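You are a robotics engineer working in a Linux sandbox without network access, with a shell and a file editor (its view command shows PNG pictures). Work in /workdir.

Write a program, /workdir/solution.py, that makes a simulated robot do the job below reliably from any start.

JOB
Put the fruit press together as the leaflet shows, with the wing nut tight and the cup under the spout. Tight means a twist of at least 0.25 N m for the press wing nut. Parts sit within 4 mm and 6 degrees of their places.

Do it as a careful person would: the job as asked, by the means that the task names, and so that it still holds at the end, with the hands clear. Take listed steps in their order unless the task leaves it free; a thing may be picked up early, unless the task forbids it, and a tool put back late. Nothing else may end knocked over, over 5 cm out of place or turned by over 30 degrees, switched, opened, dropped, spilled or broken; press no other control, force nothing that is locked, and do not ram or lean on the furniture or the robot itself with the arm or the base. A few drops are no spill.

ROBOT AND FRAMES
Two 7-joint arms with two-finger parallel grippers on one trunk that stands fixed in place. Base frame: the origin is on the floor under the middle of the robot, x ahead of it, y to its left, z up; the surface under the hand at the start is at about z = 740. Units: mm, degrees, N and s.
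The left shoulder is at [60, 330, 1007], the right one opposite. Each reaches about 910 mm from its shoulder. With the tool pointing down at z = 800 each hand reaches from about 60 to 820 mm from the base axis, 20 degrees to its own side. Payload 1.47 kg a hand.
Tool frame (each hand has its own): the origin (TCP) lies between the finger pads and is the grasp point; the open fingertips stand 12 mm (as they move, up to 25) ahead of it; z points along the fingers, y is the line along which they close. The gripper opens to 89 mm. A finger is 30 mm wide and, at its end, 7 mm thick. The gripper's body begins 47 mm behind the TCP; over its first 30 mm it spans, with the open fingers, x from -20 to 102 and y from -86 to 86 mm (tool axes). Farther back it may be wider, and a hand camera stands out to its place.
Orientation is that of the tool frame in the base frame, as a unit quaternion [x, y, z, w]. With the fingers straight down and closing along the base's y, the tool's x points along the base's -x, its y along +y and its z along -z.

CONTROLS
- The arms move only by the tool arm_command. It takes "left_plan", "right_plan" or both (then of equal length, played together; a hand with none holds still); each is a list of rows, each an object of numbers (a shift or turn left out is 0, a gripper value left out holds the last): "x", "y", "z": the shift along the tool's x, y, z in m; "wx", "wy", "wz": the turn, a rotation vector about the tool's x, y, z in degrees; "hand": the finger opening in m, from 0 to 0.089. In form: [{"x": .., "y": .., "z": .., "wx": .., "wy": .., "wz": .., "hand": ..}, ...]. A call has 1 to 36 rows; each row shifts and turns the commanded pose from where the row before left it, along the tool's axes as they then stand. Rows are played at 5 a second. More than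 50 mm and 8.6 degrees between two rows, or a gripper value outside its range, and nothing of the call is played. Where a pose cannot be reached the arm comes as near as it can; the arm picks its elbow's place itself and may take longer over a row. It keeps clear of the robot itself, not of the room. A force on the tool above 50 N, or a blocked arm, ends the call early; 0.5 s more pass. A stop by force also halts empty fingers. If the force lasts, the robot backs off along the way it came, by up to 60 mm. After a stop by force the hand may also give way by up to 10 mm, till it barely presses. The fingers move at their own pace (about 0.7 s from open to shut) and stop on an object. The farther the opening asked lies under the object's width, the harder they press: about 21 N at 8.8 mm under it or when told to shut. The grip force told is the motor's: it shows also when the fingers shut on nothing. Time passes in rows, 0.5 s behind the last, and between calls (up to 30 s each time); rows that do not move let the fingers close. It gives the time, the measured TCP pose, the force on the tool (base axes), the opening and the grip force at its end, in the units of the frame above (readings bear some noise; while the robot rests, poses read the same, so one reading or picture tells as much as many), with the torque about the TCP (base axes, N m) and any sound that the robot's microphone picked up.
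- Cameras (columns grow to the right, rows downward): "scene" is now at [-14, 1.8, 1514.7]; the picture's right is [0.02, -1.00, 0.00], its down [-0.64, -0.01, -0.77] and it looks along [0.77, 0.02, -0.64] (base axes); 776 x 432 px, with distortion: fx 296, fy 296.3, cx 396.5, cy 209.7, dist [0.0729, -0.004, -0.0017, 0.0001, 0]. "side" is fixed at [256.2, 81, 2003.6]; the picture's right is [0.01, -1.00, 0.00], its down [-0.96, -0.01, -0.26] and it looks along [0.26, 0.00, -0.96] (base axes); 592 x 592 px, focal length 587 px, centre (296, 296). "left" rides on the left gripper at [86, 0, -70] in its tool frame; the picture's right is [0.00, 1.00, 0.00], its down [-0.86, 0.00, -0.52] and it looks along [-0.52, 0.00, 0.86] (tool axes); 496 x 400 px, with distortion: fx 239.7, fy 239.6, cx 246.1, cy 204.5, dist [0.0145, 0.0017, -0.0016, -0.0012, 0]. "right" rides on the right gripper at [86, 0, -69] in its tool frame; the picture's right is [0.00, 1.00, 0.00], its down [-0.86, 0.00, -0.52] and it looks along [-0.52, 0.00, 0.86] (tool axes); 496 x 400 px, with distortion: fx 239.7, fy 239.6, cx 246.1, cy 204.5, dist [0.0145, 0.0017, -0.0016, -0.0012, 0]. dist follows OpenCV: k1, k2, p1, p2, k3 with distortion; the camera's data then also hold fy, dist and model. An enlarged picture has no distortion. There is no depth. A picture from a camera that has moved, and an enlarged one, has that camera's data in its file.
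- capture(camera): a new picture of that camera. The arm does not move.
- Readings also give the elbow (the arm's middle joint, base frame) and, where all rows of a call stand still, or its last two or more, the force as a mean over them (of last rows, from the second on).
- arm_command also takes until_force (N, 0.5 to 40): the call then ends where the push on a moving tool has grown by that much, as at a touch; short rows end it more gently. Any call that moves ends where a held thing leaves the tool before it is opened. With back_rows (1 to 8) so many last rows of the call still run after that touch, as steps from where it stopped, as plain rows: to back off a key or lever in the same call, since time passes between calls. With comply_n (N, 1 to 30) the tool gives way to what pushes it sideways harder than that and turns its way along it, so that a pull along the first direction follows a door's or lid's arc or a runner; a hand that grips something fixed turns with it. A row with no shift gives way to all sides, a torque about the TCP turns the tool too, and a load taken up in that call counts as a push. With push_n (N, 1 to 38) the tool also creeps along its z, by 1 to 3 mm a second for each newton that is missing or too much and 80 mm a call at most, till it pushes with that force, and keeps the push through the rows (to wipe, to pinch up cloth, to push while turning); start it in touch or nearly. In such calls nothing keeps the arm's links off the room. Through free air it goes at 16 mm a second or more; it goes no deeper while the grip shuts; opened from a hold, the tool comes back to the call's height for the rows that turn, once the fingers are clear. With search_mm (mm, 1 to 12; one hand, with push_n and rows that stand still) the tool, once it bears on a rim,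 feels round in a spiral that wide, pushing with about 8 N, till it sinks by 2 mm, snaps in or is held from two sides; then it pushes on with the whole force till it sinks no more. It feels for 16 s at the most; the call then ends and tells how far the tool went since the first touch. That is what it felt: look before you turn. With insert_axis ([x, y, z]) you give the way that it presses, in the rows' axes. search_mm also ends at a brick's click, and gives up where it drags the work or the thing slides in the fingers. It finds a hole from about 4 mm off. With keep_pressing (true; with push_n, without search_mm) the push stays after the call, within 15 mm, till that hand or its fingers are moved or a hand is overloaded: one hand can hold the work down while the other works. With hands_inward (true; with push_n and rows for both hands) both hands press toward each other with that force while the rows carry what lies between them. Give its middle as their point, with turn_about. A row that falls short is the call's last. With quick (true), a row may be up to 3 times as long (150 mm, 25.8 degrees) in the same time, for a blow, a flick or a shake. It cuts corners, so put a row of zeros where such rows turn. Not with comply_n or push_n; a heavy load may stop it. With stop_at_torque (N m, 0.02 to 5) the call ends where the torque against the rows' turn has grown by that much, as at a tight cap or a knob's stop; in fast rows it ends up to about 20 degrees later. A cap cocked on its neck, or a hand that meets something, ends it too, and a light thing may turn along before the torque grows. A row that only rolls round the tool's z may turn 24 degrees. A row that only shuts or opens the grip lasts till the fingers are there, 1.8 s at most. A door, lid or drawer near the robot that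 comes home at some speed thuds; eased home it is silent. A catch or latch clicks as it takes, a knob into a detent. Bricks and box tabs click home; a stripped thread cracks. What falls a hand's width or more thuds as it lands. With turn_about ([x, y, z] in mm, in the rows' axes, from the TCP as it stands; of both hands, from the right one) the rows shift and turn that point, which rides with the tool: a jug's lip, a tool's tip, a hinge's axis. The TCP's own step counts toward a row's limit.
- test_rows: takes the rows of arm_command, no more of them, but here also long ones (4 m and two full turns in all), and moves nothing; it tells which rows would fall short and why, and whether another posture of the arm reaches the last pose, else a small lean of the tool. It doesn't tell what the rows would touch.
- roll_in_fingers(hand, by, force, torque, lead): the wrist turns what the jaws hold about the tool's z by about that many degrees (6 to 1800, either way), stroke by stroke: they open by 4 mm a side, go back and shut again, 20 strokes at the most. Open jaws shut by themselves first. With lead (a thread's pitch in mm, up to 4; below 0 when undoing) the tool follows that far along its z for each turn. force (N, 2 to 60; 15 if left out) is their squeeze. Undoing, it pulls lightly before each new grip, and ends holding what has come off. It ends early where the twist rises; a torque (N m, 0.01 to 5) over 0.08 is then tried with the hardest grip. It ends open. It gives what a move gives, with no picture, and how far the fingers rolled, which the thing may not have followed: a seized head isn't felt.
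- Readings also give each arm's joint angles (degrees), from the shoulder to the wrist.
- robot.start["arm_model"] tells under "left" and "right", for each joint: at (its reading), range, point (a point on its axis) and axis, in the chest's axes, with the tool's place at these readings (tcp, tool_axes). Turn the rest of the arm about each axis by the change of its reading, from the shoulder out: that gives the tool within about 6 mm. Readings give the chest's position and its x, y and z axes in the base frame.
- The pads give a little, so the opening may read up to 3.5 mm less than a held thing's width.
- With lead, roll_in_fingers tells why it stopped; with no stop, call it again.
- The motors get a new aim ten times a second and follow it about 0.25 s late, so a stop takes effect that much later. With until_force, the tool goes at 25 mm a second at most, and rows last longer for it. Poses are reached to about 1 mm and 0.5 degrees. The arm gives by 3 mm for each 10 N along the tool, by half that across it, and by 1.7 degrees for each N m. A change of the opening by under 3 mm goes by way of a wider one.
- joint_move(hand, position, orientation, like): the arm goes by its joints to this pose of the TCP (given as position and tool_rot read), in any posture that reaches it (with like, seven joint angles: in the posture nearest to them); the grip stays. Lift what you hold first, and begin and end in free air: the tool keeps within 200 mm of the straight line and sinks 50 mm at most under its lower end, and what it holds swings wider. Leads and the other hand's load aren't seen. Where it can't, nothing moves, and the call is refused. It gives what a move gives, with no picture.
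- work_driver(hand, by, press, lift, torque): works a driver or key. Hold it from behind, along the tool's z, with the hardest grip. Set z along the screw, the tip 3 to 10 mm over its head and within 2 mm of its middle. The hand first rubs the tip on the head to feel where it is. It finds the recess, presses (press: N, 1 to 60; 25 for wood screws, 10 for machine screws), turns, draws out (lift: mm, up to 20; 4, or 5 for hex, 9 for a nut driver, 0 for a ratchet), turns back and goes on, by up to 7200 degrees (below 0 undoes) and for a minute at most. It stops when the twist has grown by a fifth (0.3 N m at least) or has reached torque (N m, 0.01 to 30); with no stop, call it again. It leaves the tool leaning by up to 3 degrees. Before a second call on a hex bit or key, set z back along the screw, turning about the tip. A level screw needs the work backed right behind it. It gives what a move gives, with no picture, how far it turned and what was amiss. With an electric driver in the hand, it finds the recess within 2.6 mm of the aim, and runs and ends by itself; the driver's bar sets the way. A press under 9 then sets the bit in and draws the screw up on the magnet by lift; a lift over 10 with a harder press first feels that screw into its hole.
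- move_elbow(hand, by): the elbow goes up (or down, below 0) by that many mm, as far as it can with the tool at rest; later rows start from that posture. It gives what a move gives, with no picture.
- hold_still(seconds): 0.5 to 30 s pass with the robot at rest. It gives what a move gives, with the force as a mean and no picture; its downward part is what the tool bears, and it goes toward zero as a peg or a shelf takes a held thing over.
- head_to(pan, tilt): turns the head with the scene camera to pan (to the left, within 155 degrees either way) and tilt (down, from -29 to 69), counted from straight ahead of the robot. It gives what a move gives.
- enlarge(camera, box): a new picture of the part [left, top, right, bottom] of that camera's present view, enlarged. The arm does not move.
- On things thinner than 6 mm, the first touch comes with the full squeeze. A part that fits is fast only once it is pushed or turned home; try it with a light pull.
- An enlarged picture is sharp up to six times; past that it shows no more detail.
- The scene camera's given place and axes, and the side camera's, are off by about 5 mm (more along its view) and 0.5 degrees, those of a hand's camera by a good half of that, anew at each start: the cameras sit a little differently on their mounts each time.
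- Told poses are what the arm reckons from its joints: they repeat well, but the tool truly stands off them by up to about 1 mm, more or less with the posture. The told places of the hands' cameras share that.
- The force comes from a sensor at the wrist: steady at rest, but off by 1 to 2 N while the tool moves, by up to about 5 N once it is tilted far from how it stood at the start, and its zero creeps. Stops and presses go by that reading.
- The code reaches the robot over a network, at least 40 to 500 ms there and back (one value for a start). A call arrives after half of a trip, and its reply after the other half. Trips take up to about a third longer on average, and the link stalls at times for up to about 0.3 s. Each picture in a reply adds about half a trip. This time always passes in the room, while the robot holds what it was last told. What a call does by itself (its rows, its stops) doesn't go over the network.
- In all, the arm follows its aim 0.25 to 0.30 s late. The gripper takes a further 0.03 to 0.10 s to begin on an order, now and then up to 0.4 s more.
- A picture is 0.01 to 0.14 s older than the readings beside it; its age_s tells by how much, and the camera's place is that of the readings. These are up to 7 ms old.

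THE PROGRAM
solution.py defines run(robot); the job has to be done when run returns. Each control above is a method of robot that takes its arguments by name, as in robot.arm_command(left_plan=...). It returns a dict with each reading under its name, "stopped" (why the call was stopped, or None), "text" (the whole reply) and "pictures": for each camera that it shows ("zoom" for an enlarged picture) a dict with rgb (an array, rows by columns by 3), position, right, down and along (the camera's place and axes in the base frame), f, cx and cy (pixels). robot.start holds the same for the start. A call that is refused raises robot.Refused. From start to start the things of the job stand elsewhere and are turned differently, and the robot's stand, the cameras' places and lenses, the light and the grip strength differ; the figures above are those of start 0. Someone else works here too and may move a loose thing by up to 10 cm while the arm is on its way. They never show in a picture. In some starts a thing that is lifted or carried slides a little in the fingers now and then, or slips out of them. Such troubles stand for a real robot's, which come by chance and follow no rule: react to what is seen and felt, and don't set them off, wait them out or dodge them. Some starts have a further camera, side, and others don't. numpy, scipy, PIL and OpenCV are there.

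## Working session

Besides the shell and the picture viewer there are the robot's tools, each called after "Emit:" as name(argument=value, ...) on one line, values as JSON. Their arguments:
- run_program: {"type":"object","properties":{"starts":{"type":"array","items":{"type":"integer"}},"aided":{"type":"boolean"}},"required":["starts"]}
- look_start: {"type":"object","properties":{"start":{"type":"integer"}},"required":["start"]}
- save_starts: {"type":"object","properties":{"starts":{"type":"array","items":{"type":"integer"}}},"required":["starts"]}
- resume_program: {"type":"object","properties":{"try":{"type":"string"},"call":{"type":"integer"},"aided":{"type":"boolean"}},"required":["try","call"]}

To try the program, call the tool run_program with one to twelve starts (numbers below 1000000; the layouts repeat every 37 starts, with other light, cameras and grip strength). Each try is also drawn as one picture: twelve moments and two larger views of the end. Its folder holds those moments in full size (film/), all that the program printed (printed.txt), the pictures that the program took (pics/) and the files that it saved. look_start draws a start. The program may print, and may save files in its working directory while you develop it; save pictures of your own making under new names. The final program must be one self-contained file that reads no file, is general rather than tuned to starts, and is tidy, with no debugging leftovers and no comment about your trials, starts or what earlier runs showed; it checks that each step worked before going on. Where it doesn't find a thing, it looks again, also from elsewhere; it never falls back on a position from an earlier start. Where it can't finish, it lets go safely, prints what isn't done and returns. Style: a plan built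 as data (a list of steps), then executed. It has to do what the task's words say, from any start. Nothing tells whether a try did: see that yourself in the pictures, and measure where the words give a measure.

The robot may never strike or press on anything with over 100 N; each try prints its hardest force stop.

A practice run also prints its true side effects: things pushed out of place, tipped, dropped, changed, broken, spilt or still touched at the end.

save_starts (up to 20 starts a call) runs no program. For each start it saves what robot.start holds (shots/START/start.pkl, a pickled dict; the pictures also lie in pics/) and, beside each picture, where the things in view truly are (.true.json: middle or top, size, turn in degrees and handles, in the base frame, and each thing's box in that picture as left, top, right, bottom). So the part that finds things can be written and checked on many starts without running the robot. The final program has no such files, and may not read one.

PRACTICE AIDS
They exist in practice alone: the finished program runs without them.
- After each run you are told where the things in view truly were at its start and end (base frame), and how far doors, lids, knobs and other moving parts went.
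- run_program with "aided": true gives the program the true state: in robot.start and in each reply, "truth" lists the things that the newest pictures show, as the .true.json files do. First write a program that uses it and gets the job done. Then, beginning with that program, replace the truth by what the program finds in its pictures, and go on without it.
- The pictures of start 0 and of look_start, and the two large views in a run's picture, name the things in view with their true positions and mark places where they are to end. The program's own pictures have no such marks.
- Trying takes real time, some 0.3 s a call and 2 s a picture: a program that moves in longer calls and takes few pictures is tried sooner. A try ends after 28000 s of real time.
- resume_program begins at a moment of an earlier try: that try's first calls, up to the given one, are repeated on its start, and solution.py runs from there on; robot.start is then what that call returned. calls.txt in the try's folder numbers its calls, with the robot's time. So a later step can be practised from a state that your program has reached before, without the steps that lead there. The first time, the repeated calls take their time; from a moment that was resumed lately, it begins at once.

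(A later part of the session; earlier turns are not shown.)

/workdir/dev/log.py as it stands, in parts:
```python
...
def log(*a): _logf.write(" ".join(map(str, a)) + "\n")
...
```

Emit:
run_program(starts=[0,9], aided=true)

```text
start 0: the program ran to its end; ended at 483 s after 234 calls; force stops 0; side effects: none; picture: runs/020_start0/film.png
truly, at the start (base frame, mm): fruit press base middle [618.0, 132.0, 857.0], turned -90.0 degrees; press slat middle [518.0, 534.0, 803.0], turned -89.0 degrees; press slat middle [520.0, 474.0, 803.0], turned -89.0 degrees; press slat middle [521.0, 414.0, 803.0], turned -89.0 degrees; press slat middle [522.0, 354.0, 803.0], turned -89.0 degrees; press slat middle [584.0, 535.0, 803.0], turned -89.0 degrees; press slat middle [585.0, 475.0, 803.0], turned -89.0 degrees; press slat middle [587.0, 415.0, 803.0], turned -89.0 degrees; press slat middle [588.0, 355.0, 803.0], turned -89.0 degrees; press slat middle [650.0, 537.0, 803.0], turned -89.0 degrees; press slat middle [651.0, 477.0, 803.0], turned -89.0 degrees; press slat middle [653.0, 417.0, 803.0], turned -89.0 degrees; press slat middle [654.0, 357.0, 803.0], turned -89.0 degrees; pressing plate middle [476.0, -228.0, 760.0], turned -169.0 degrees; spacer block middle [479.0, -104.0, 755.0], turned 136.0 degrees; spacer block middle [446.0, 150.0, 755.0], turned 164.0 degrees
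truly, at the end (base frame, mm): fruit press base middle [618.0, 132.0, 857.0], turned -90.0 degrees; press slat middle [689.0, 169.0, 873.0], turned 90.0 degrees; press slat middle [679.0, 134.0, 873.0], turned -120.0 degrees; press slat middle [653.0, 109.0, 873.0], turned -150.0 degrees; press slat middle [618.0, 100.0, 873.0], turned 180.0 degrees; press slat middle [584.0, 588.0, 770.0], turned 92.0 degrees; press slat middle [619.0, 243.0, 874.0], turned 180.0 degrees; press slat middle [654.0, 230.0, 873.0], turned 150.0 degrees; press slat middle [680.0, 204.0, 873.0], turned 120.0 degrees; press slat middle [652.0, 537.0, 803.0], turned -88.0 degrees; press slat middle [654.0, 477.0, 803.0], turned -88.0 degrees; press slat middle [656.0, 417.0, 803.0], turned -88.0 degrees; press slat middle [659.0, 357.0, 803.0], turned -88.0 degrees; pressing plate middle [619.0, 170.0, 836.0], turned 0.0 degrees; spacer block middle [619.0, 170.0, 871.0], turned 16.0 degrees; spacer block middle [619.0, 170.0, 901.0], turned 174.0 degrees
stand slat 3 in its pocket: the slat is not where it was
stand slat 7 in its pocket: the left hand did not arrive: it fell short
stand slat 7 in its pocket: the left hand did not arrive: it fell short
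stand slat 7 in its pocket: the left hand did not arrive: it fell short
stand slat 7 in its pocket: the fingers missed the slat
stand slat 7 in its pocket: the fingers missed the slat
GAVE UP stand slat 7 in its pocket

start 9: the program ran to its end; ended at 570 s after 221 calls; force stops 0; side effects: press slat5 is still touched; picture: runs/020_start9/film.png
truly, at the start (base frame, mm): fruit press base middle [637.0, 9.0, 857.0], turned 165.0 degrees; press slat middle [642.0, 397.0, 803.0], turned -97.0 degrees; press slat middle [635.0, 338.0, 803.0], turned -97.0 degrees; press slat middle [628.0, 278.0, 803.0], turned -97.0 degrees; press slat middle [621.0, 218.0, 803.0], turned -97.0 degrees; press slat middle [707.0, 390.0, 803.0], turned -97.0 degrees; press slat middle [700.0, 330.0, 803.0], turned -97.0 degrees; press slat middle [694.0, 271.0, 803.0], turned -97.0 degrees; press slat middle [687.0, 211.0, 803.0], turned -97.0 degrees; press slat middle [773.0, 382.0, 803.0], turned -97.0 degrees; press slat middle [766.0, 323.0, 803.0], turned -97.0 degrees; press slat middle [759.0, 263.0, 803.0], turned -97.0 degrees; press slat middle [752.0, 203.0, 803.0], turned -97.0 degrees; pressing plate middle [555.0, -381.0, 760.0], turned -110.0 degrees; spacer block middle [418.0, -22.0, 755.0], turned 69.0 degrees; spacer block middle [576.0, -222.0, 755.0], turned -92.0 degrees
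truly, at the end (base frame, mm): fruit press base middle [637.0, 9.0, 857.0], turned 165.0 degrees; press slat middle [623.0, -51.0, 873.0], turned 135.0 degrees; press slat middle [606.0, -19.0, 873.0], turned 105.0 degrees; press slat middle [605.0, 17.0, 873.0], turned 75.0 degrees; press slat middle [722.0, -51.0, 873.0], turned -135.0 degrees; press slat middle [613.0, 216.0, 857.0], turned 84.0 degrees; press slat middle [740.0, -19.0, 873.0], turned 75.0 degrees; press slat middle [654.0, -69.0, 873.0], turned 165.0 degrees; press slat middle [691.0, -69.0, 873.0], turned -165.0 degrees; press slat middle [773.0, 382.0, 803.0], turned -97.0 degrees; press slat middle [766.0, 323.0, 803.0], turned -97.0 degrees; press slat middle [759.0, 263.0, 803.0], turned -97.0 degrees; press slat middle [752.0, 203.0, 803.0], turned -97.0 degrees; pressing plate middle [674.0, -1.0, 836.0], turned 40.0 degrees; spacer block middle [673.0, 0.0, 871.0], turned 18.0 degrees; spacer block middle [673.0, 0.0, 901.0], turned -152.0 degrees
stand slat 7 in its pocket: the right hand did not arrive: it fell short
stand slat 7 in its pocket: the right hand did not arrive: it fell short
stand slat 7 in its pocket: the right hand did not arrive: it fell short
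stand slat 7 in its pocket: the right hand has no clear way to [621. 212. 900.  83. -38.   0.]
stand slat 7 in its pocket: the right hand has no clear way to [621. 212. 900.  83. -38.   0.]
GAVE UP stand slat 7 in its pocket
```

```bash
cd /workdir; cat > dev/lg.sh <<'E'
#!/bin/bash
# dev/lg.sh run from-pattern nlines
grep -A${3:-40} -m1 -- "$2" /workdir/runs/$1/log.txt | sed -e 's/ M\[[^]]*\]//' -e "s/{'camera': '\([a-z]*\)'.*/\1/" -e 's/  */ /g' -e 's/_outline//' -e "s/{'until_f': \([0-9]*\)}/u\1/" | cut -c1-${4:-170}
E
chmod +x dev/lg.sh; dev/lg.sh 020_start0 "stand slat 3" 16; echo ...; dev/lg.sh 020_start0 "stand slat 7" 60
```

```text
== stand slat 3 in its pocket
 #122 t254 l n18 p[533.3, 473.9, 894.8] e[91.1 -0.1 -0.1] F[0.0, 0.5, 0.2] w34.0 
 #123 enlarge left
 fit slat [534.9 474. 746. 94.8 -0. 0.4] moved [0.9 0. 0. 3.8] share 0.39
 #124 t257 l n11 p[600.6, 445.3, 1029.7] e[12.1 0. -0.1] F[0.0, 0.4, 0.1] w34.0 
 #125 capture left
 fit rack [590. 443.8 740. 91.8 0. 0. ] moved [ 0.2 0.2 0. -1.2] share 0.52
PRINT stand slat 3 in its pocket: the slat is not where it was
 #126 t262 l n11 p[522.8, 471.6, 894.8] e[91.9 -0.2 -0.2] F[-0.1, 0.4, 0.3] w34.0 
 #127 enlarge left
 fit slat [523. 471.5 746. 91.3 0.3 -0.1] moved [-0.1 -0.3 0. -0.5] share 0.89
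 #128 t264 l n5 u4 p[523.5, 472.0, 869.4] e[91.3 -0.2 0.3] F[-0.2, 0.2, 0.3] w34.0 
 #129 t265 l n1 p[523.3, 472.0, 869.4] e[91.3 0.4 0.2] F[-0.4, 0.2, 0.2] w10.0 
 #130 t266 l n2 p[523.7, 472.1, 895.5] e[91.3 0.4 0.2] F[-0.2, 0.1, -0.4] w10.0 
 #131 t271 l n16 p[705.1, 157.2, 971.0] e[59.7 0.4 0.1] F[-0.1, 0.2, -0.2] w10.0 
 #132 enlarge left
 #133 t272 l n3 p[678.8, 133.0, 971.3] e[59.7 0.4 0.1] F[-0.2, 0.3, -0.1] w10.0 
...
== stand slat 7 in its pocket
 #174 t355 l n22 p[588.6, 473.7, 894.3] e[91.9 -0.1 0.2] F[-0.2, 0.3, 0.1] w34.0 
 #175 enlarge left
 fit slat [589.4 473.3 746. 92. 0.3 -0.1] moved [ 0.4 -0.5 0. 0.2] share 0.99
 #176 t357 l n5 u4 p[589.5, 473.5, 870.0] e[91.8 -0.1 0.2] F[0.0, 0.2, 0.4] w34.0 
 #177 t358 l n1 p[589.5, 473.6, 870.2] e[91.8 -0.1 0.2] F[0.0, 0.3, 0.3] w10.0 
 #178 t359 l n2 p[589.9, 474.0, 896.8] e[91.8 -0.1 0.1] F[-0.2, 0.4, -0.2] w10.0 
 #179 t362 l n13 p[618.8, 237.8, 1072.8] e[-0.2 -0.1 -0.1] F[-0.1, 0.3, -0.3] w10.0 
 #180 enlarge left
 #181 t365 l n7 p[619.3, 238.0, 972.5] e[-0.1 -0.1 -0.1] F[0.1, 0.2, 0.1] w10.0 
 #182 t367 l n8 u6 p[619.1, 238.0, 954.3] e[-0.1 -0.1 -0.1] F[-0.2, 0.6, -0.2] w10.0 row 6: TOUCH 
 #183 t385 l n2 {'push_n': 6, 'search_': 7} p[615.4, 241.6, 937.1] e[-0.2 -0.3 0.1] F[-0.8, -3.1, 6.0] w10.4 ['the left tool went since the first touch: [-4.0, 3.5, -3.1]
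 #184 t386 l n1 u6 p[615.4, 242.2, 936.9] e[-0.5 -0.5 0.1] F[0.1, -3.5, 4.8] w10.4 
 #185 t388 l n1 p[615.5, 242.6, 936.8] e[-0.3 -0.5 -0.1] F[0.1, 0.3, 0.0] w19.2 
 #186 t389 l n2 p[614.2, 245.1, 960.6] e[-0.5 -0.1 0.8] F[0.1, 0.5, 0.0] w19.2 
PRINT stand slat 7 in its pocket: the left hand did not arrive: it fell short
 #187 t395 l n20 p[586.5, 533.8, 894.8] e[92.3 -0.1 0.1] F[-0.1, 0.4, 0.2] w34.0 
 #188 enlarge left
 fit slat [586.4 533.5 746. 89.3 0.3 -0.1] moved [-0.7 -0.3 0. -2.5] share 0.83
 #189 t397 l n5 u4 p[585.7, 534.6, 870.1] e[89.5 -0.1 0.2] F[0.1, 0.6, 0.2] w34.0 
 #190 t398 l n1 p[585.8, 534.5, 870.2] e[89.5 -0.1 0.1] F[0.1, 0.3, 0.2] w10.0 
 #191 t400 l n2 p[585.7, 534.6, 896.5] e[89.5 -0.1 0.2] F[-0.1, 0.5, -0.2] w10.0 
 #192 t403 l n13 p[619.3, 238.6, 1072.5] e[-0.2 -0.2 0. ] F[0.1, 0.5, 0.0] w10.0 
 #193 enlarge left
 #194 t405 l n7 p[623.3, 236.5, 998.9] e[-0.6 -1.8 -0.3] F[-2.4, 0.4, 32.5] w10.0 
PRINT stand slat 7 in its pocket: the left hand did not arrive: it fell short
 #195 t409 l n13 p[579.6, 536.7, 872.0] e[91.9 -0.3 1.7] F[0.1, 0.5, -0.3] w10.0 
PRINT stand slat 7 in its pocket: the left hand did not arrive: it fell short
 #196 t411 l n7 p[587.2, 533.7, 896.3] e[91.8 -0.2 -0. ] F[0.2, 0.4, -0.1] w10.0 
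 #197 enlarge left
 #198 t414 l n7 u3 p[587.0, 533.6, 866.3] e[91.8 -0.1 0.1] F[0.0, 0.4, 0.2] w10.0 
 #199 t415 l n1 p[587.0, 533.6, 866.5] e[91.8 -0.2 0.1] F[-0.1, 0.4, 0.1] w19.2 
 #200 t416 l n2 p[587.2, 533.6, 894.5] e[91.8 -0.2 -0. ] F[0.0, 0.4, 0.2] w19.2 
 #201 t418 l n7 p[545.2, 516.8, 1130.2] e[91.8 -0.2 -0. ] F[0.0, 0.4, 0.1] w19.2 
 #202 joint_move {'hand': 'left', 'position': [187.0, 602.0, 1200.0]}
 #203 head_to {'pan': 15.0, 'tilt': 55.0}
 #204 capture scene
 #205 enlarge scene
 #206 enlarge scene
 #207 joint_move {'hand': 'left', 'position': [567.0, 216.0, 1130.0]}
 #208 t436 l n7 p[749.1, 174.2, 1009.4] e[-12.7 -24.9 -0.1] F[-0.3, 0.4, -0.2] w88.8 
 #209 capture left
 #210 t439 l n7 p[748.6, 405.1, 1009.5] e[ 6.2 -25. 0. ] F[-0.1, 0.1, -0.3] w88.8 
 #211 capture left
 #212 t444 l n15 p[586.0, 530.6, 895.5] e[92.8 0.2 0. ] F[0.2, 0.3, 0.1] w33.5 
 #213 enlarge left
 fit slat [587.4 534.5 746. 92.7 0.3 -0. ] moved [ 2.2 3.8 0. -0.3] share 0.59
 #214 t446 l n6 u4 p[587.8, 535.2, 870.2] e[92.8 0.2 0. ] F[0.1, 0.4, 0.3] w33.5 
 #215 t447 l n1 p[587.8, 535.1, 870.2] e[92.8 0.2 0. ] F[0.2, 0.5, 0.1] w0.0 
 #216 t448 l n1 p[587.8, 535.2, 870.2] e[92.8 0.2 0. ] F[0.2, 0.6, 0.1] w34.0 
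 #217 t450 l n2 p[585.6, 530.0, 895.0] e[92.8 0.2 0. ] F[0.3, 0.6, -0.1] w34.0 
PRINT stand slat 7 in its pocket: the fingers missed the slat
 #218 t452 l n7 p[545.7, 514.4, 1129.7] e[92.8 0.1 -0.1] F[-0.4, 0.2, 0.3] w34.0 
 #219 joint_move {'hand': 'left', 'position': [187.0, 602.0, 1200.0]}
 #220 head_to {'pan': 15.0, 'tilt': 55.0}
 #221 capture scene
 #222 enlarge scene
 #223 enlarge scene
 #224 joint_move {'hand': 'left', 'position': [567.0, 216.0, 1130.0]}
 #225 t470 l n7 p[749.4, 174.3, 1008.2] e[-12.6 -24.6 -0.1] F[-0.1, 0.2, -0.4] w88.8 
 #226 capture left
```

```bash
cd /workdir && dev/lg.sh 020_start9 "stand slat 7" 45; grep -c . runs/020_start9/log.txt; grep "^real" runs/020_start9/log.txt | tr '\n' ' '
```

```text
== stand slat 7 in its pocket
 #170 t433 l n36 p[631.2, 289.7, 954.5] e[55.7 3.4 0.2] F[-0.4, 0.3, -0.1] w34.0 
 #171 t436 l n9 p[701.9, 330.0, 896.2] e[83. -0.2 0.1] F[-0.1, 0.0, 0.3] w34.0 
 #172 enlarge left
 fit slat [700.9 330. 746. 83.3 0.3 0. ] moved [-0.5 0.4 0. -0. ] share 1.00
 #173 t439 l n6 u4 p[701.6, 331.0, 870.4] e[83.5 -0.2 0.1] F[-0.3, 0.1, -0.1] w34.0 
 #174 t441 l n1 p[701.6, 331.0, 870.6] e[83.5 -0.2 0. ] F[-0.2, 0.2, -0.4] w10.0 
 #175 t442 l n2 p[701.0, 330.7, 897.2] e[83.5 -0.2 0. ] F[-0.2, 0.1, -0.3] w10.0 
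 #176 t450 l n29 p[622.3, 217.5, 896.5] e[-96.6 -0.1 -0.1] F[-0.1, 0.0, -0.1] w10.0 
 #177 enlarge left
 #178 t453 l n6 u3 p[622.2, 217.3, 870.7] e[-96.6 -0. -0.2] F[0.3, 0.2, -0.1] w10.0 row 6: TOUCH 
 #179 t454 l n1 p[622.2, 217.3, 870.7] e[-96.6 -0. -0.2] F[0.2, 0.1, -0.3] w18.8 
 #180 t456 l n2 p[622.5, 217.3, 898.9] e[-96.6 0. -0. ] F[-0.2, -0.2, -0.3] w18.8 
 #181 t458 l n7 p[569.8, 228.6, 1129.8] e[-96.6 0. -0. ] F[0.1, 0.2, -0.3] w18.8 
 #182 joint_move {'hand': 'left', 'position': [187.0, 602.0, 1200.0]}
 #183 joint_move {'hand': 'right', 'position': [434.0, 31.0, 1130.0]}
 #184 t468 r n10 p[620.9, 210.9, 899.5] e[ 83.1 -37.8 0.2] F[0.0, 0.7, 0.1] w34.0 
 #185 enlarge right
 fit slat [622.8 218.3 746. -96.3 0.1 -0. ] moved [0.8 0.3 0. 0.3] share 0.83
 #186 t470 r n5 u4 p[622.5, 211.5, 875.6] e[ 83.8 -38. -0.1] F[-0.1, 0.8, 0.6] w34.0 
 #187 t472 r n1 p[622.4, 211.4, 875.5] e[ 83.8 -38. -0.1] F[-0.2, 0.7, 0.7] w10.0 
 #188 t474 r n2 p[622.5, 211.7, 901.4] e[ 83.7 -38. -0.1] F[-0.3, 0.8, 0.1] w10.0 
 #189 t478 r n14 p[740.0, -25.6, 1077.9] e[ 75.3 -38.3 -0.1] F[0.1, 0.7, 0.1] w10.0 
 #190 enlarge right
 #191 t481 r n7 p[740.4, -25.5, 976.9] e[ 75.2 -38.3 -0. ] F[-0.1, 0.6, 0.0] w10.0 
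 #192 t484 r n8 u6 p[739.9, -26.1, 957.3] e[ 75.2 -38.1 0.1] F[0.0, 0.6, -1.0] w10.0 row 7: TOUCH 
 #193 t502 r n2 {'push_n': 6, 'search_': 7} p[741.5, -19.6, 943.6] e[ 74.5 -37.8 -0.2] F[-2.4, -1.6, 6.5] w10.0 ['the right tool went since the first touch: [1.2, 6.7, -1
 #194 t504 r n1 u6 p[741.6, -19.7, 943.6] e[ 74.5 -37.9 -0.3] F[-2.0, -1.9, 6.4] w10.0 
 #195 t505 r n1 p[741.4, -19.9, 943.4] e[ 74.5 -38. -0.2] F[-0.1, 0.5, 0.1] w18.8 
 #196 t508 r n2 p[741.5, -18.5, 965.1] e[ 74.5 -38. -0.2] F[-0.2, 0.7, 0.3] w18.8 
PRINT stand slat 7 in its pocket: the right hand did not arrive: it fell short
 #197 t512 r n13 p[532.4, -113.7, 1130.4] e[74.2 -0.2 -0.1] F[-0.2, -0.1, 0.3] w18.8 
 #198 joint_move {'hand': 'right', 'position': [187.0, -602.0, 1200.0]}
 #199 joint_move {'hand': 'left', 'position': [578.0, 377.0, 1130.0]}
 #200 t522 l n8 p[708.1, 389.7, 895.9] e[83.3 -0.1 0.1] F[-0.2, -0.1, -0.1] w34.0 
 #201 enlarge left
 fit slat [707.7 389.7 746. 83.6 0.2 -0. ] moved [-0.7 0.5 0. 0.2] share 0.99
 #202 t524 l n6 u4 p[707.8, 390.9, 870.1] e[83.8 0. 0.2] F[-0.3, 0.5, -0.4] w34.0 
 #203 t526 l n1 p[707.9, 390.8, 870.6] e[83.8 -0.1 0.1] F[-0.1, 0.4, -0.3] w10.0 
 #204 t528 l n2 p[707.6, 390.4, 897.0] e[83.8 -0.2 0. ] F[-0.2, 0.2, -0.2] w10.0 
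 #205 t535 l n29 p[622.0, 218.0, 896.2] e[-96.5 -0.2 0. ] F[-0.3, 0.3, -0.7] w10.0 
 #206 enlarge left
 #207 t538 l n6 u3 p[622.1, 217.0, 870.6] e[-96.5 -0.2 0. ] F[-0.2, 0.0, 0.1] w10.0 row 6: TOUCH 
 #208 t540 l n1 p[622.0, 218.3, 870.7] e[-96.5 -0.2 0. ] F[-0.5, 0.1, -0.5] w18.8 
 #209 t541 l n2 p[621.9, 217.5, 898.6] e[-96.5 -0.2 0. ] F[-0.3, 0.4, -0.5] w18.8 
 #210 t543 l n7 p[569.4, 228.1, 1130.3] e[-96.5 -0.1 0.1] F[-0.5, 0.1, -0.5] w18.8 
290
real 110 real 68 real 61 real 70 real 51 real 82 real 63 real 57 real 55 real 53 real 54 
```

```bash
cd /workdir && wc -l src/*.py dev/*.py
```

```text
  103 src/a_head.py
   90 src/b_room.py
  249 src/c_view.py
  140 src/c_z_shapes.py
  299 src/d_arm.py
  224 src/e_bench.py
  291 src/f_job.py
  244 src/g_steps.py
   66 dev/dry.py
    3 dev/drysteps.py
   21 dev/e.py
   15 dev/layouts.py
   12 dev/lib.py
   47 dev/log.py
   23 dev/shape.py
    5 dev/st.py
    5 dev/sub.py
   28 dev/vt.py
   77 dev/xcore.py
 1942 total
```

```bash
cd /workdir && cat src/a_head.py src/d_arm.py
```

```text
"""Puts the fruit press together in the order of its leaflet.

Lengths are in mm and angles in degrees, in the robot's base frame. A pose is an array
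[x, y, z, yaw, lean, roll]: yaw is the heading of the tool's x (the camera's side), lean tips the
hand's body toward that side, and roll turns it about its x. With both zero the tool points down.
"""
import itertools
import math
from collections.abc import Callable, Sequence
from dataclasses import dataclass, field

import cv2
import numpy as np
from scipy.ndimage import gaussian_filter1d
from scipy.optimize import least_squares
from scipy.spatial.transform import Rotation

TABLE = 740.0
BOARD_TOP = 756.0
TRAY_FLOOR = 816.0
POCKET_TOP = 834.0
POCKET_RADIUS = 70.0
SPINDLE_TOP = 975.0
HOOP_FOOT = 919.0
NUT_START = 969.5
NUT_SEAT = 958.0
PITCH = 2.0
CUP_DISTANCE = 145.0
UP = np.array([0.0, 0.0, 1.0])


class Trouble(Exception):
    """An action did not have the result that it should have."""


# ---------------------------------------------------------------------------- geometry

def wrap(angle, period=360.0):
    return (angle + period / 2) % period - period / 2


def heading(angle):
    angle = np.radians(angle)
    return np.stack([np.cos(angle), np.sin(angle), np.zeros_like(angle)], -1)


def bearing(vector):
    return np.degrees(np.arctan2(vector[..., 1], vector[..., 0]))


def length(vector):
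    return np.linalg.norm(vector, axis=-1)


def unit(vector):
    return vector / np.maximum(length(vector), 1e-9)[..., None]


def dot(a, b):
    return (a * b).sum(-1)


def square_to(vector, axis):
    return unit(vector - dot(vector, axis)[..., None] * axis)


def at(place, z):
    return np.array([place[0], place[1], z], float)


def pose_of(position, yaw=0.0, lean=0.0):
    return np.array([*position, yaw, lean, 0.0], float)


def moved(pose, shift):
    return pose + np.r_[shift, 0.0, 0.0, 0.0]


def axes_of(pose):
    """The tool's axes, as columns, for one pose or for many."""
    return Rotation.from_euler("ZYX", pose[..., 3:] + [0, 0, 180], degrees=True).as_matrix()


def tipped(pose, tilt, pivot):
    """The pose turned about the pivot by a rotation vector of the base frame."""
    if not np.any(tilt):
        return pose
    turn = Rotation.from_rotvec(tilt, degrees=True)
    angles = (turn * Rotation.from_matrix(axes_of(pose))).as_euler("ZYX", degrees=True) - [0, 0, 180]
    return np.r_[pivot + turn.apply(pose[:3] - pivot), pose[3:] + wrap(angles - pose[3:])]


def sweep(first, last, step):
    """Evenly spaced values up to the last, the first left out."""
    return np.linspace(first, last, 1 + max(1, math.ceil(abs(last - first) / step)))[1:]


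def between(start, end, step, turn):
    """Poses along a straight move, its start left out."""
    change = end - start
    count = max(1, math.ceil(max(length(change[:3]) / step, np.abs(change[3:]).sum() / turn)))
    return start + np.arange(1, count + 1)[:, None] / count * change


# ---------------------------------------------------------------------------- the robot

class Link:
    """Calls the robot and keeps its newest readings."""

    def __init__(self, robot):
        self.robot = robot
        self.readings = robot.start

    def call(self, control, **arguments):
        try:
            reply = getattr(self.robot, control)(**arguments)
        except self.robot.Refused as refusal:
            raise Trouble(f"{control} was refused: {refusal}") from refusal
        if "left_position" in reply:
            self.readings = reply
        return reply

    def picture(self, camera, box=None):
        if box is None:
            return self.call("capture", camera=camera)["pictures"][camera]
        return self.call("enlarge", camera=camera, box=box)["pictures"]["zoom"]


NO_LOAD = np.zeros((0, 3))


class Arm:
    UPPER, FORE, WRIST, HAND = 297.7, 351.2, 76.0, 247.0
    STRETCH = 646.0
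    ROLL_RANGE = 163.0
    BALL_RADII = np.array([50.0, 50, 58, 58, 52, 52, 55, 65])

    def __init__(self, link, room, side):
        self.link, self.room, self.side = link, room, side
        start = link.robot.start
        self.shoulder = np.add(start["chest position"], start["arm_model"][side]["point"][1])
        self.sign = 1 if side == "left" else -1
        self.other = None
        self.load = NO_LOAD
        self.opening = 89.0
        self.mount = np.zeros(6)
        self.press = None
        self.parked = False
        self.aim = np.zeros(6)
        self.aim = self.pose
        last_joint = self.reading("joint angles")[6] * self.sign
        self.aim[3] += 360 * round((last_joint - self.posture(self.aim[None])[1][0]) / 360)
        self.lens = View(start["pictures"][side])
        self.eye = (self.lens.eye - self.aim[:3]) @ axes_of(self.aim)
        self.eye_axes = axes_of(self.aim).T @ self.lens.axes

    def reading(self, name):
        return np.array(self.link.readings[f"{self.side}_{name}"], float)

    @property
    def pose(self):
        """The measured pose, with its yaw counted like that of the commanded one."""
        angles = Rotation.from_quat(self.reading("tool_rot")).as_euler("ZYX", degrees=True)
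        angles = self.aim[3:] + wrap(angles - [0, 0, 180] - self.aim[3:])
        return np.r_[self.reading("position"), angles]

    @property
    def twist(self):
        """The torque with which the hand turns clockwise about its own axis."""
        return -float(self.reading("moment") @ axes_of(self.aim)[:, 2])

    @property
    def width(self):
        return float(self.reading("grip_width"))

    # ---- what the arm can do

    def posture(self, poses):
        """With the elbow up: the stretch, the wrist's roll and bend, and balls along the links."""
        axes = axes_of(poses)
        tool = axes[..., 2]
        hub = poses[:, :3] - self.HAND * tool
        inward = square_to(self.shoulder - hub, tool)
        for _ in range(3):
            wrist = hub + self.WRIST * inward
            stretch = length(wrist - self.shoulder)
            along = unit(wrist - self.shoulder)
            above = square_to(UP, along)
            span = np.clip(stretch, 100, self.STRETCH)[:, None]
            ahead = (self.UPPER ** 2 - self.FORE ** 2 + span ** 2) / (2 * span)
            elbow = self.shoulder + ahead * along + np.sqrt(self.UPPER ** 2 - ahead ** 2) * above
            hinge, chord = np.cross(above, along), unit(wrist - elbow)
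            forearm = 0.975 * chord + 0.221 * np.cross(hinge, chord)
            inward = -square_to(forearm, tool)
        nominal = poses[:, 3] - bearing(poses[:, :3] - self.shoulder)
        roll = np.degrees(np.arctan2(-dot(inward, axes[..., 1]), -dot(inward, axes[..., 0])))
        bend = np.degrees(np.arccos(dot(forearm, tool)))
        across = 45 * np.cross(tool, inward)
        balls = [hub + 30 * tool, hub - 20 * tool, wrist + across, wrist - across,
                 *(wrist - back * forearm for back in (80, 160, 240)), elbow]
        return stretch, nominal + wrap(roll - nominal), bend, np.stack(balls, 1)

    def ease(self, poses):
        """How far the poses lie inside the arm's limits (about in mm); below 0 is outside."""
        stretch, roll, bend, _ = self.posture(poses)
        return np.min([self.STRETCH - stretch, stretch - 215, 2 * (self.ROLL_RANGE - np.abs(roll)),
                       2 * (bend - 20), 2 * (150 - bend)], axis=0)

    def unwound(self, poses):
        """The same poses with their yaw in the turn that the wrist can take."""
        poses = np.array(poses, float, ndmin=2)
        poses[:, 3] -= 360 * np.round(self.posture(poses)[1] / 360)
        return poses

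    def body(self, poses, opening, load):
        """The hand, its load and the links as points with radii."""
        points = np.vstack([hand_points(opening), load])
        hand = poses[:, None, :3] + points @ axes_of(poses).transpose(0, 2, 1)
        return np.hstack([hand, self.posture(poses)[3]]), np.r_[np.zeros(len(points)), self.BALL_RADII]

    def clearance(self, poses):
        points, radii = self.body(poses, self.opening, self.load)
        gap = self.room.clearance(points, radii)
        other = self.other.aim[None]
        hand = other[0, :3] - np.outer([30, 110], axes_of(other)[0, :, 2])
        for ball, radius in zip([*hand, *self.other.posture(other)[3][0]], [100, 100, *self.BALL_RADII]):
            gap = np.minimum(gap, (length(points[:, ::4] - ball) - radius - 20).min(1))
        return gap

    def merit(self, ways, opening, ignore=()):
        """How well the empty hand could follow each way (ways by poses by 6); below 0 it cannot."""
        merit = np.minimum(self.ease(ways.reshape(-1, 6)).reshape(ways.shape[:2]).min(1) - 1, 35)
        able = merit > 0
        if able.any():
            body = self.body(ways[able].reshape(-1, 6), opening, NO_LOAD)
            gaps = self.room.clearance(*body, ("table", *ignore)).reshape(-1, ways.shape[1]).min(1)
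            merit[able] = np.minimum(merit[able], 4 * (gaps - 2.5))
        return merit

    def route(self, goal, margin=14.0):
        """Via poses of the shortest of a family of clear ways to the goal, the goal included."""
        ends = np.array([self.aim, goal])
        least_ease = min(0.0, self.ease(ends).min() - 1)
        end_gaps = self.clearance(ends)

        def clear(start, end):
            poses = between(start, end, 14, 6)
            if self.ease(poses).min() < least_ease:
                return False
            away = length(poses[:, None, :3] - ends[:, :3]) + 2 * length(poses[:, None, 3:] - ends[:, 3:])
            needed = np.minimum(margin, (end_gaps - 1 + 0.15 * away).min(1))
            return all((self.clearance(poses[k::3]) >= needed[k::3]).all()
                       for k in range(min(3, len(poses))))

        def exits(end):
            back = bearing(self.shoulder - end[:3])
            shifts = [rise * UP + pull * heading(back) + side * heading(back + 90)
                      for rise in (0, 50, 110, 180, 260, 340) for pull in (-90, 0, 70, 170)
                      for side in (0, -130, 130)]
            poses = np.array([moved(end, shift) for shift in shifts])
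            return list(poses[self.ease(poses) >= least_ease])

        def cost(*poses):
            changes = np.diff(poses, axis=0)
            return np.hypot(length(changes[:, :3]), length(changes[:, 3:])).sum()

        if clear(self.aim, goal):
            return [goal]
        firsts = [pose for pose in exits(self.aim) if clear(self.aim, pose)]
        lasts = [pose for pose in exits(goal) if clear(pose, goal)]
        pairs = sorted(itertools.product(firsts, lasts), key=lambda pair: cost(self.aim, *pair, goal))
        for first, last in pairs:
            if clear(first, last):
                return [first, last, goal]
        raise Trouble(f"the {self.side} hand has no clear way to {goal.round()}")

    # ---- moving

    def rows(self, poses, start=None):
        poses = np.array([self.aim if start is None else start, *poses])
        axes = axes_of(poses)
        shifts = np.einsum("ni,nij->nj", np.diff(poses[:, :3], axis=0), axes[:-1]) / 1000
        turns = Rotation.from_matrix(axes[:-1].transpose(0, 2, 1) @ axes[1:]).as_rotvec(degrees=True)
        return [dict(zip(("x", "y", "z", "wx", "wy", "wz"), map(float, (*shift, *turn))))
                for shift, turn in zip(shifts, turns)]

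    def play(self, poses, opening=None, **options):
        """Plays the poses and tells why the arm stopped early, if it did."""
        for first in range(0, len(poses), 36):
            part = poses[first:first + 36]
            rows = self.rows(part)
            if opening is not None:
                rows[0]["hand"], self.opening = opening / 1000, opening
            stopped = self.link.call("arm_command", **{f"{self.side}_plan": rows}, **options)["stopped"]
            start, self.aim = self.aim, part[-1].copy()
            if stopped:
                self.aim = self.nearest_on([start, *part])
                return stopped
        return None

    def nearest_on(self, poses):
        """The pose on this way that lies nearest to the measured one."""
        fine = np.vstack([poses[0], *(between(a, b, 0.2, 0.2) for a, b in itertools.pairwise(poses))])
        offset = fine - self.pose
        offset[:, 3] = wrap(offset[:, 3])
        return fine[np.argmin(length(offset))]

    def move(self, *goals, step=40.0, opening=None):
        """Straight moves through free air, with a short rest at each corner."""
        legs = [[*between(a, b, step, 8.0), b] for a, b in itertools.pairwise([self.aim, *goals])]
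        self.arrive(self.play(np.vstack(legs), opening))

    def arrive(self, stopped):
        offset = self.pose - self.aim
        if stopped or length(offset[:3]) > 4:
            self.aim = self.pose
            raise Trouble(f"the {self.side} hand did not arrive: {stopped or 'it fell short'}")
        self.aim += 0.4 * offset

    def swing(self, pose):
        """A move by the joints, high over the table, that ends with the elbow up."""
        stretch, roll, bend, balls = (value[0] for value in self.posture(pose[None]))
        outward, upper = bearing(balls[2] + balls[3] - 2 * self.shoulder), balls[-1] - self.shoulder
        tilt = math.degrees(math.atan2(upper @ heading(outward), upper[2]))
        knee = math.acos((self.UPPER ** 2 + self.FORE ** 2 - stretch ** 2) / (2 * self.UPPER * self.FORE))
        like = [-self.sign * outward, tilt - 10, 0, 203 - math.degrees(knee), 0, bend, self.sign * roll]
        reply = self.link.call("joint_move", hand=self.side, position=pose[:3].tolist(),
                               orientation=Rotation.from_matrix(axes_of(pose)).as_quat().tolist(),
                               like=[float(angle) for angle in like])
        self.aim = pose.copy()
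        self.arrive(reply["stopped"])

    def aloft(self, pose):
        """The pose high over this one from which the arm may swing."""
        offset = at(pose - [*self.shoulder, 0, 0, 0], 0)
        place = self.shoulder + unit(offset) * np.clip(length(offset), 300, 520)
        return self.unwound(pose_of(at(place, 1130), pose[3]))[0]

    def travel(self, goal, opening=None):
        if self.parked:
            self.parked = False
            self.swing(self.aloft(goal))
        self.move(*self.route(goal), opening=opening)
        if length(self.reading("elbow") - self.posture(self.aim[None])[3][0, -1]) > 70:
            self.link.call("move_elbow", hand=self.side, by=200.0)

    def park(self):
        """Takes the hand up and as far to its own side as the room lets it."""
        angles = self.sign * np.array([65.0, 45.0, 25.0, 10.0, 0.0])
        poses = np.array([pose_of(at(self.shoulder + 300 * heading(a), 1200), a, -15) for a in angles])
        pose = poses[np.argmax(self.room.clearance(*self.body(poses, 89.0, self.load)))]
        if length(pose - self.aim) > 10:
            if self.aim[2] < 1100:
                self.move(*self.route(self.aloft(self.aim)))
            self.swing(pose)
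        self.parked = True

    def feel(self, goal, force, step=5.0, **options):
        """A slow straight move that ends at a touch; tells whether it did."""
        return bool(self.play(between(self.aim, goal, step, 4), until_force=force, **options))

    def search(self, push, reach):
        """Presses down and feels round for an opening."""
        down = (-UP @ axes_of(self.aim)).tolist()
        self.link.call("arm_command", **{f"{self.side}_plan": [{}, {}]},
                       push_n=push, search_mm=reach, insert_axis=down)
        self.aim = moved(self.pose, -0.3 * push * UP)

    def grip(self, opening):
        self.link.call("arm_command", **{f"{self.side}_plan": [{"hand": opening / 1000}]})
        self.opening = max(opening, self.width)

    # ---- looking

    def lens_at(self, pose):
        """The hand's camera as it would stand at this pose."""
        axes = axes_of(pose)
        self.lens.told = pose[:3] + axes @ self.eye, axes @ self.eye_axes
        self.lens.remount(self.mount)
        return self.lens

    def vantage(self, points, z, yaw, shift=0.0):
        """A pose at this height, with about this yaw, from which the camera sees all the points."""
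        middle = at(points.mean(0), z) + shift
        back = heading(bearing(self.shoulder - middle))
        pulls = (0, 30, 60, 100, 150, 210, -50, -100)
        options = itertools.product(pulls, range(-180, 180, 20), (0, -25), (0, 40, 90))
        options = sorted(options, key=lambda o: abs(o[0]) + 0.8 * abs(o[1]) - 2 * o[2] + 1.5 * o[3])
        poses = self.unwound([pose_of(middle + pull * back + rise * UP, yaw + turn, lean)
                              for pull, turn, lean, rise in options])
        for pose in poses[self.ease(poses) > 8]:
            lens = self.lens_at(pose)
            above_fingers = lens.project(points)[:, 1].max() < lens.centre[1] + 0.18 * lens.focal[1]
            if above_fingers and lens.shows(points).all() and self.clearance(pose[None])[0] > 14:
                return pose
        raise Trouble(f"the {self.side} hand cannot look at {middle.round()}")

    def look(self, points=None):
        """A picture from the hand, enlarged round the points if there are any."""
        box = None if points is None else self.lens_at(self.pose).box_round(points)
        return View(self.link.picture(self.side, box), self.mount)
```

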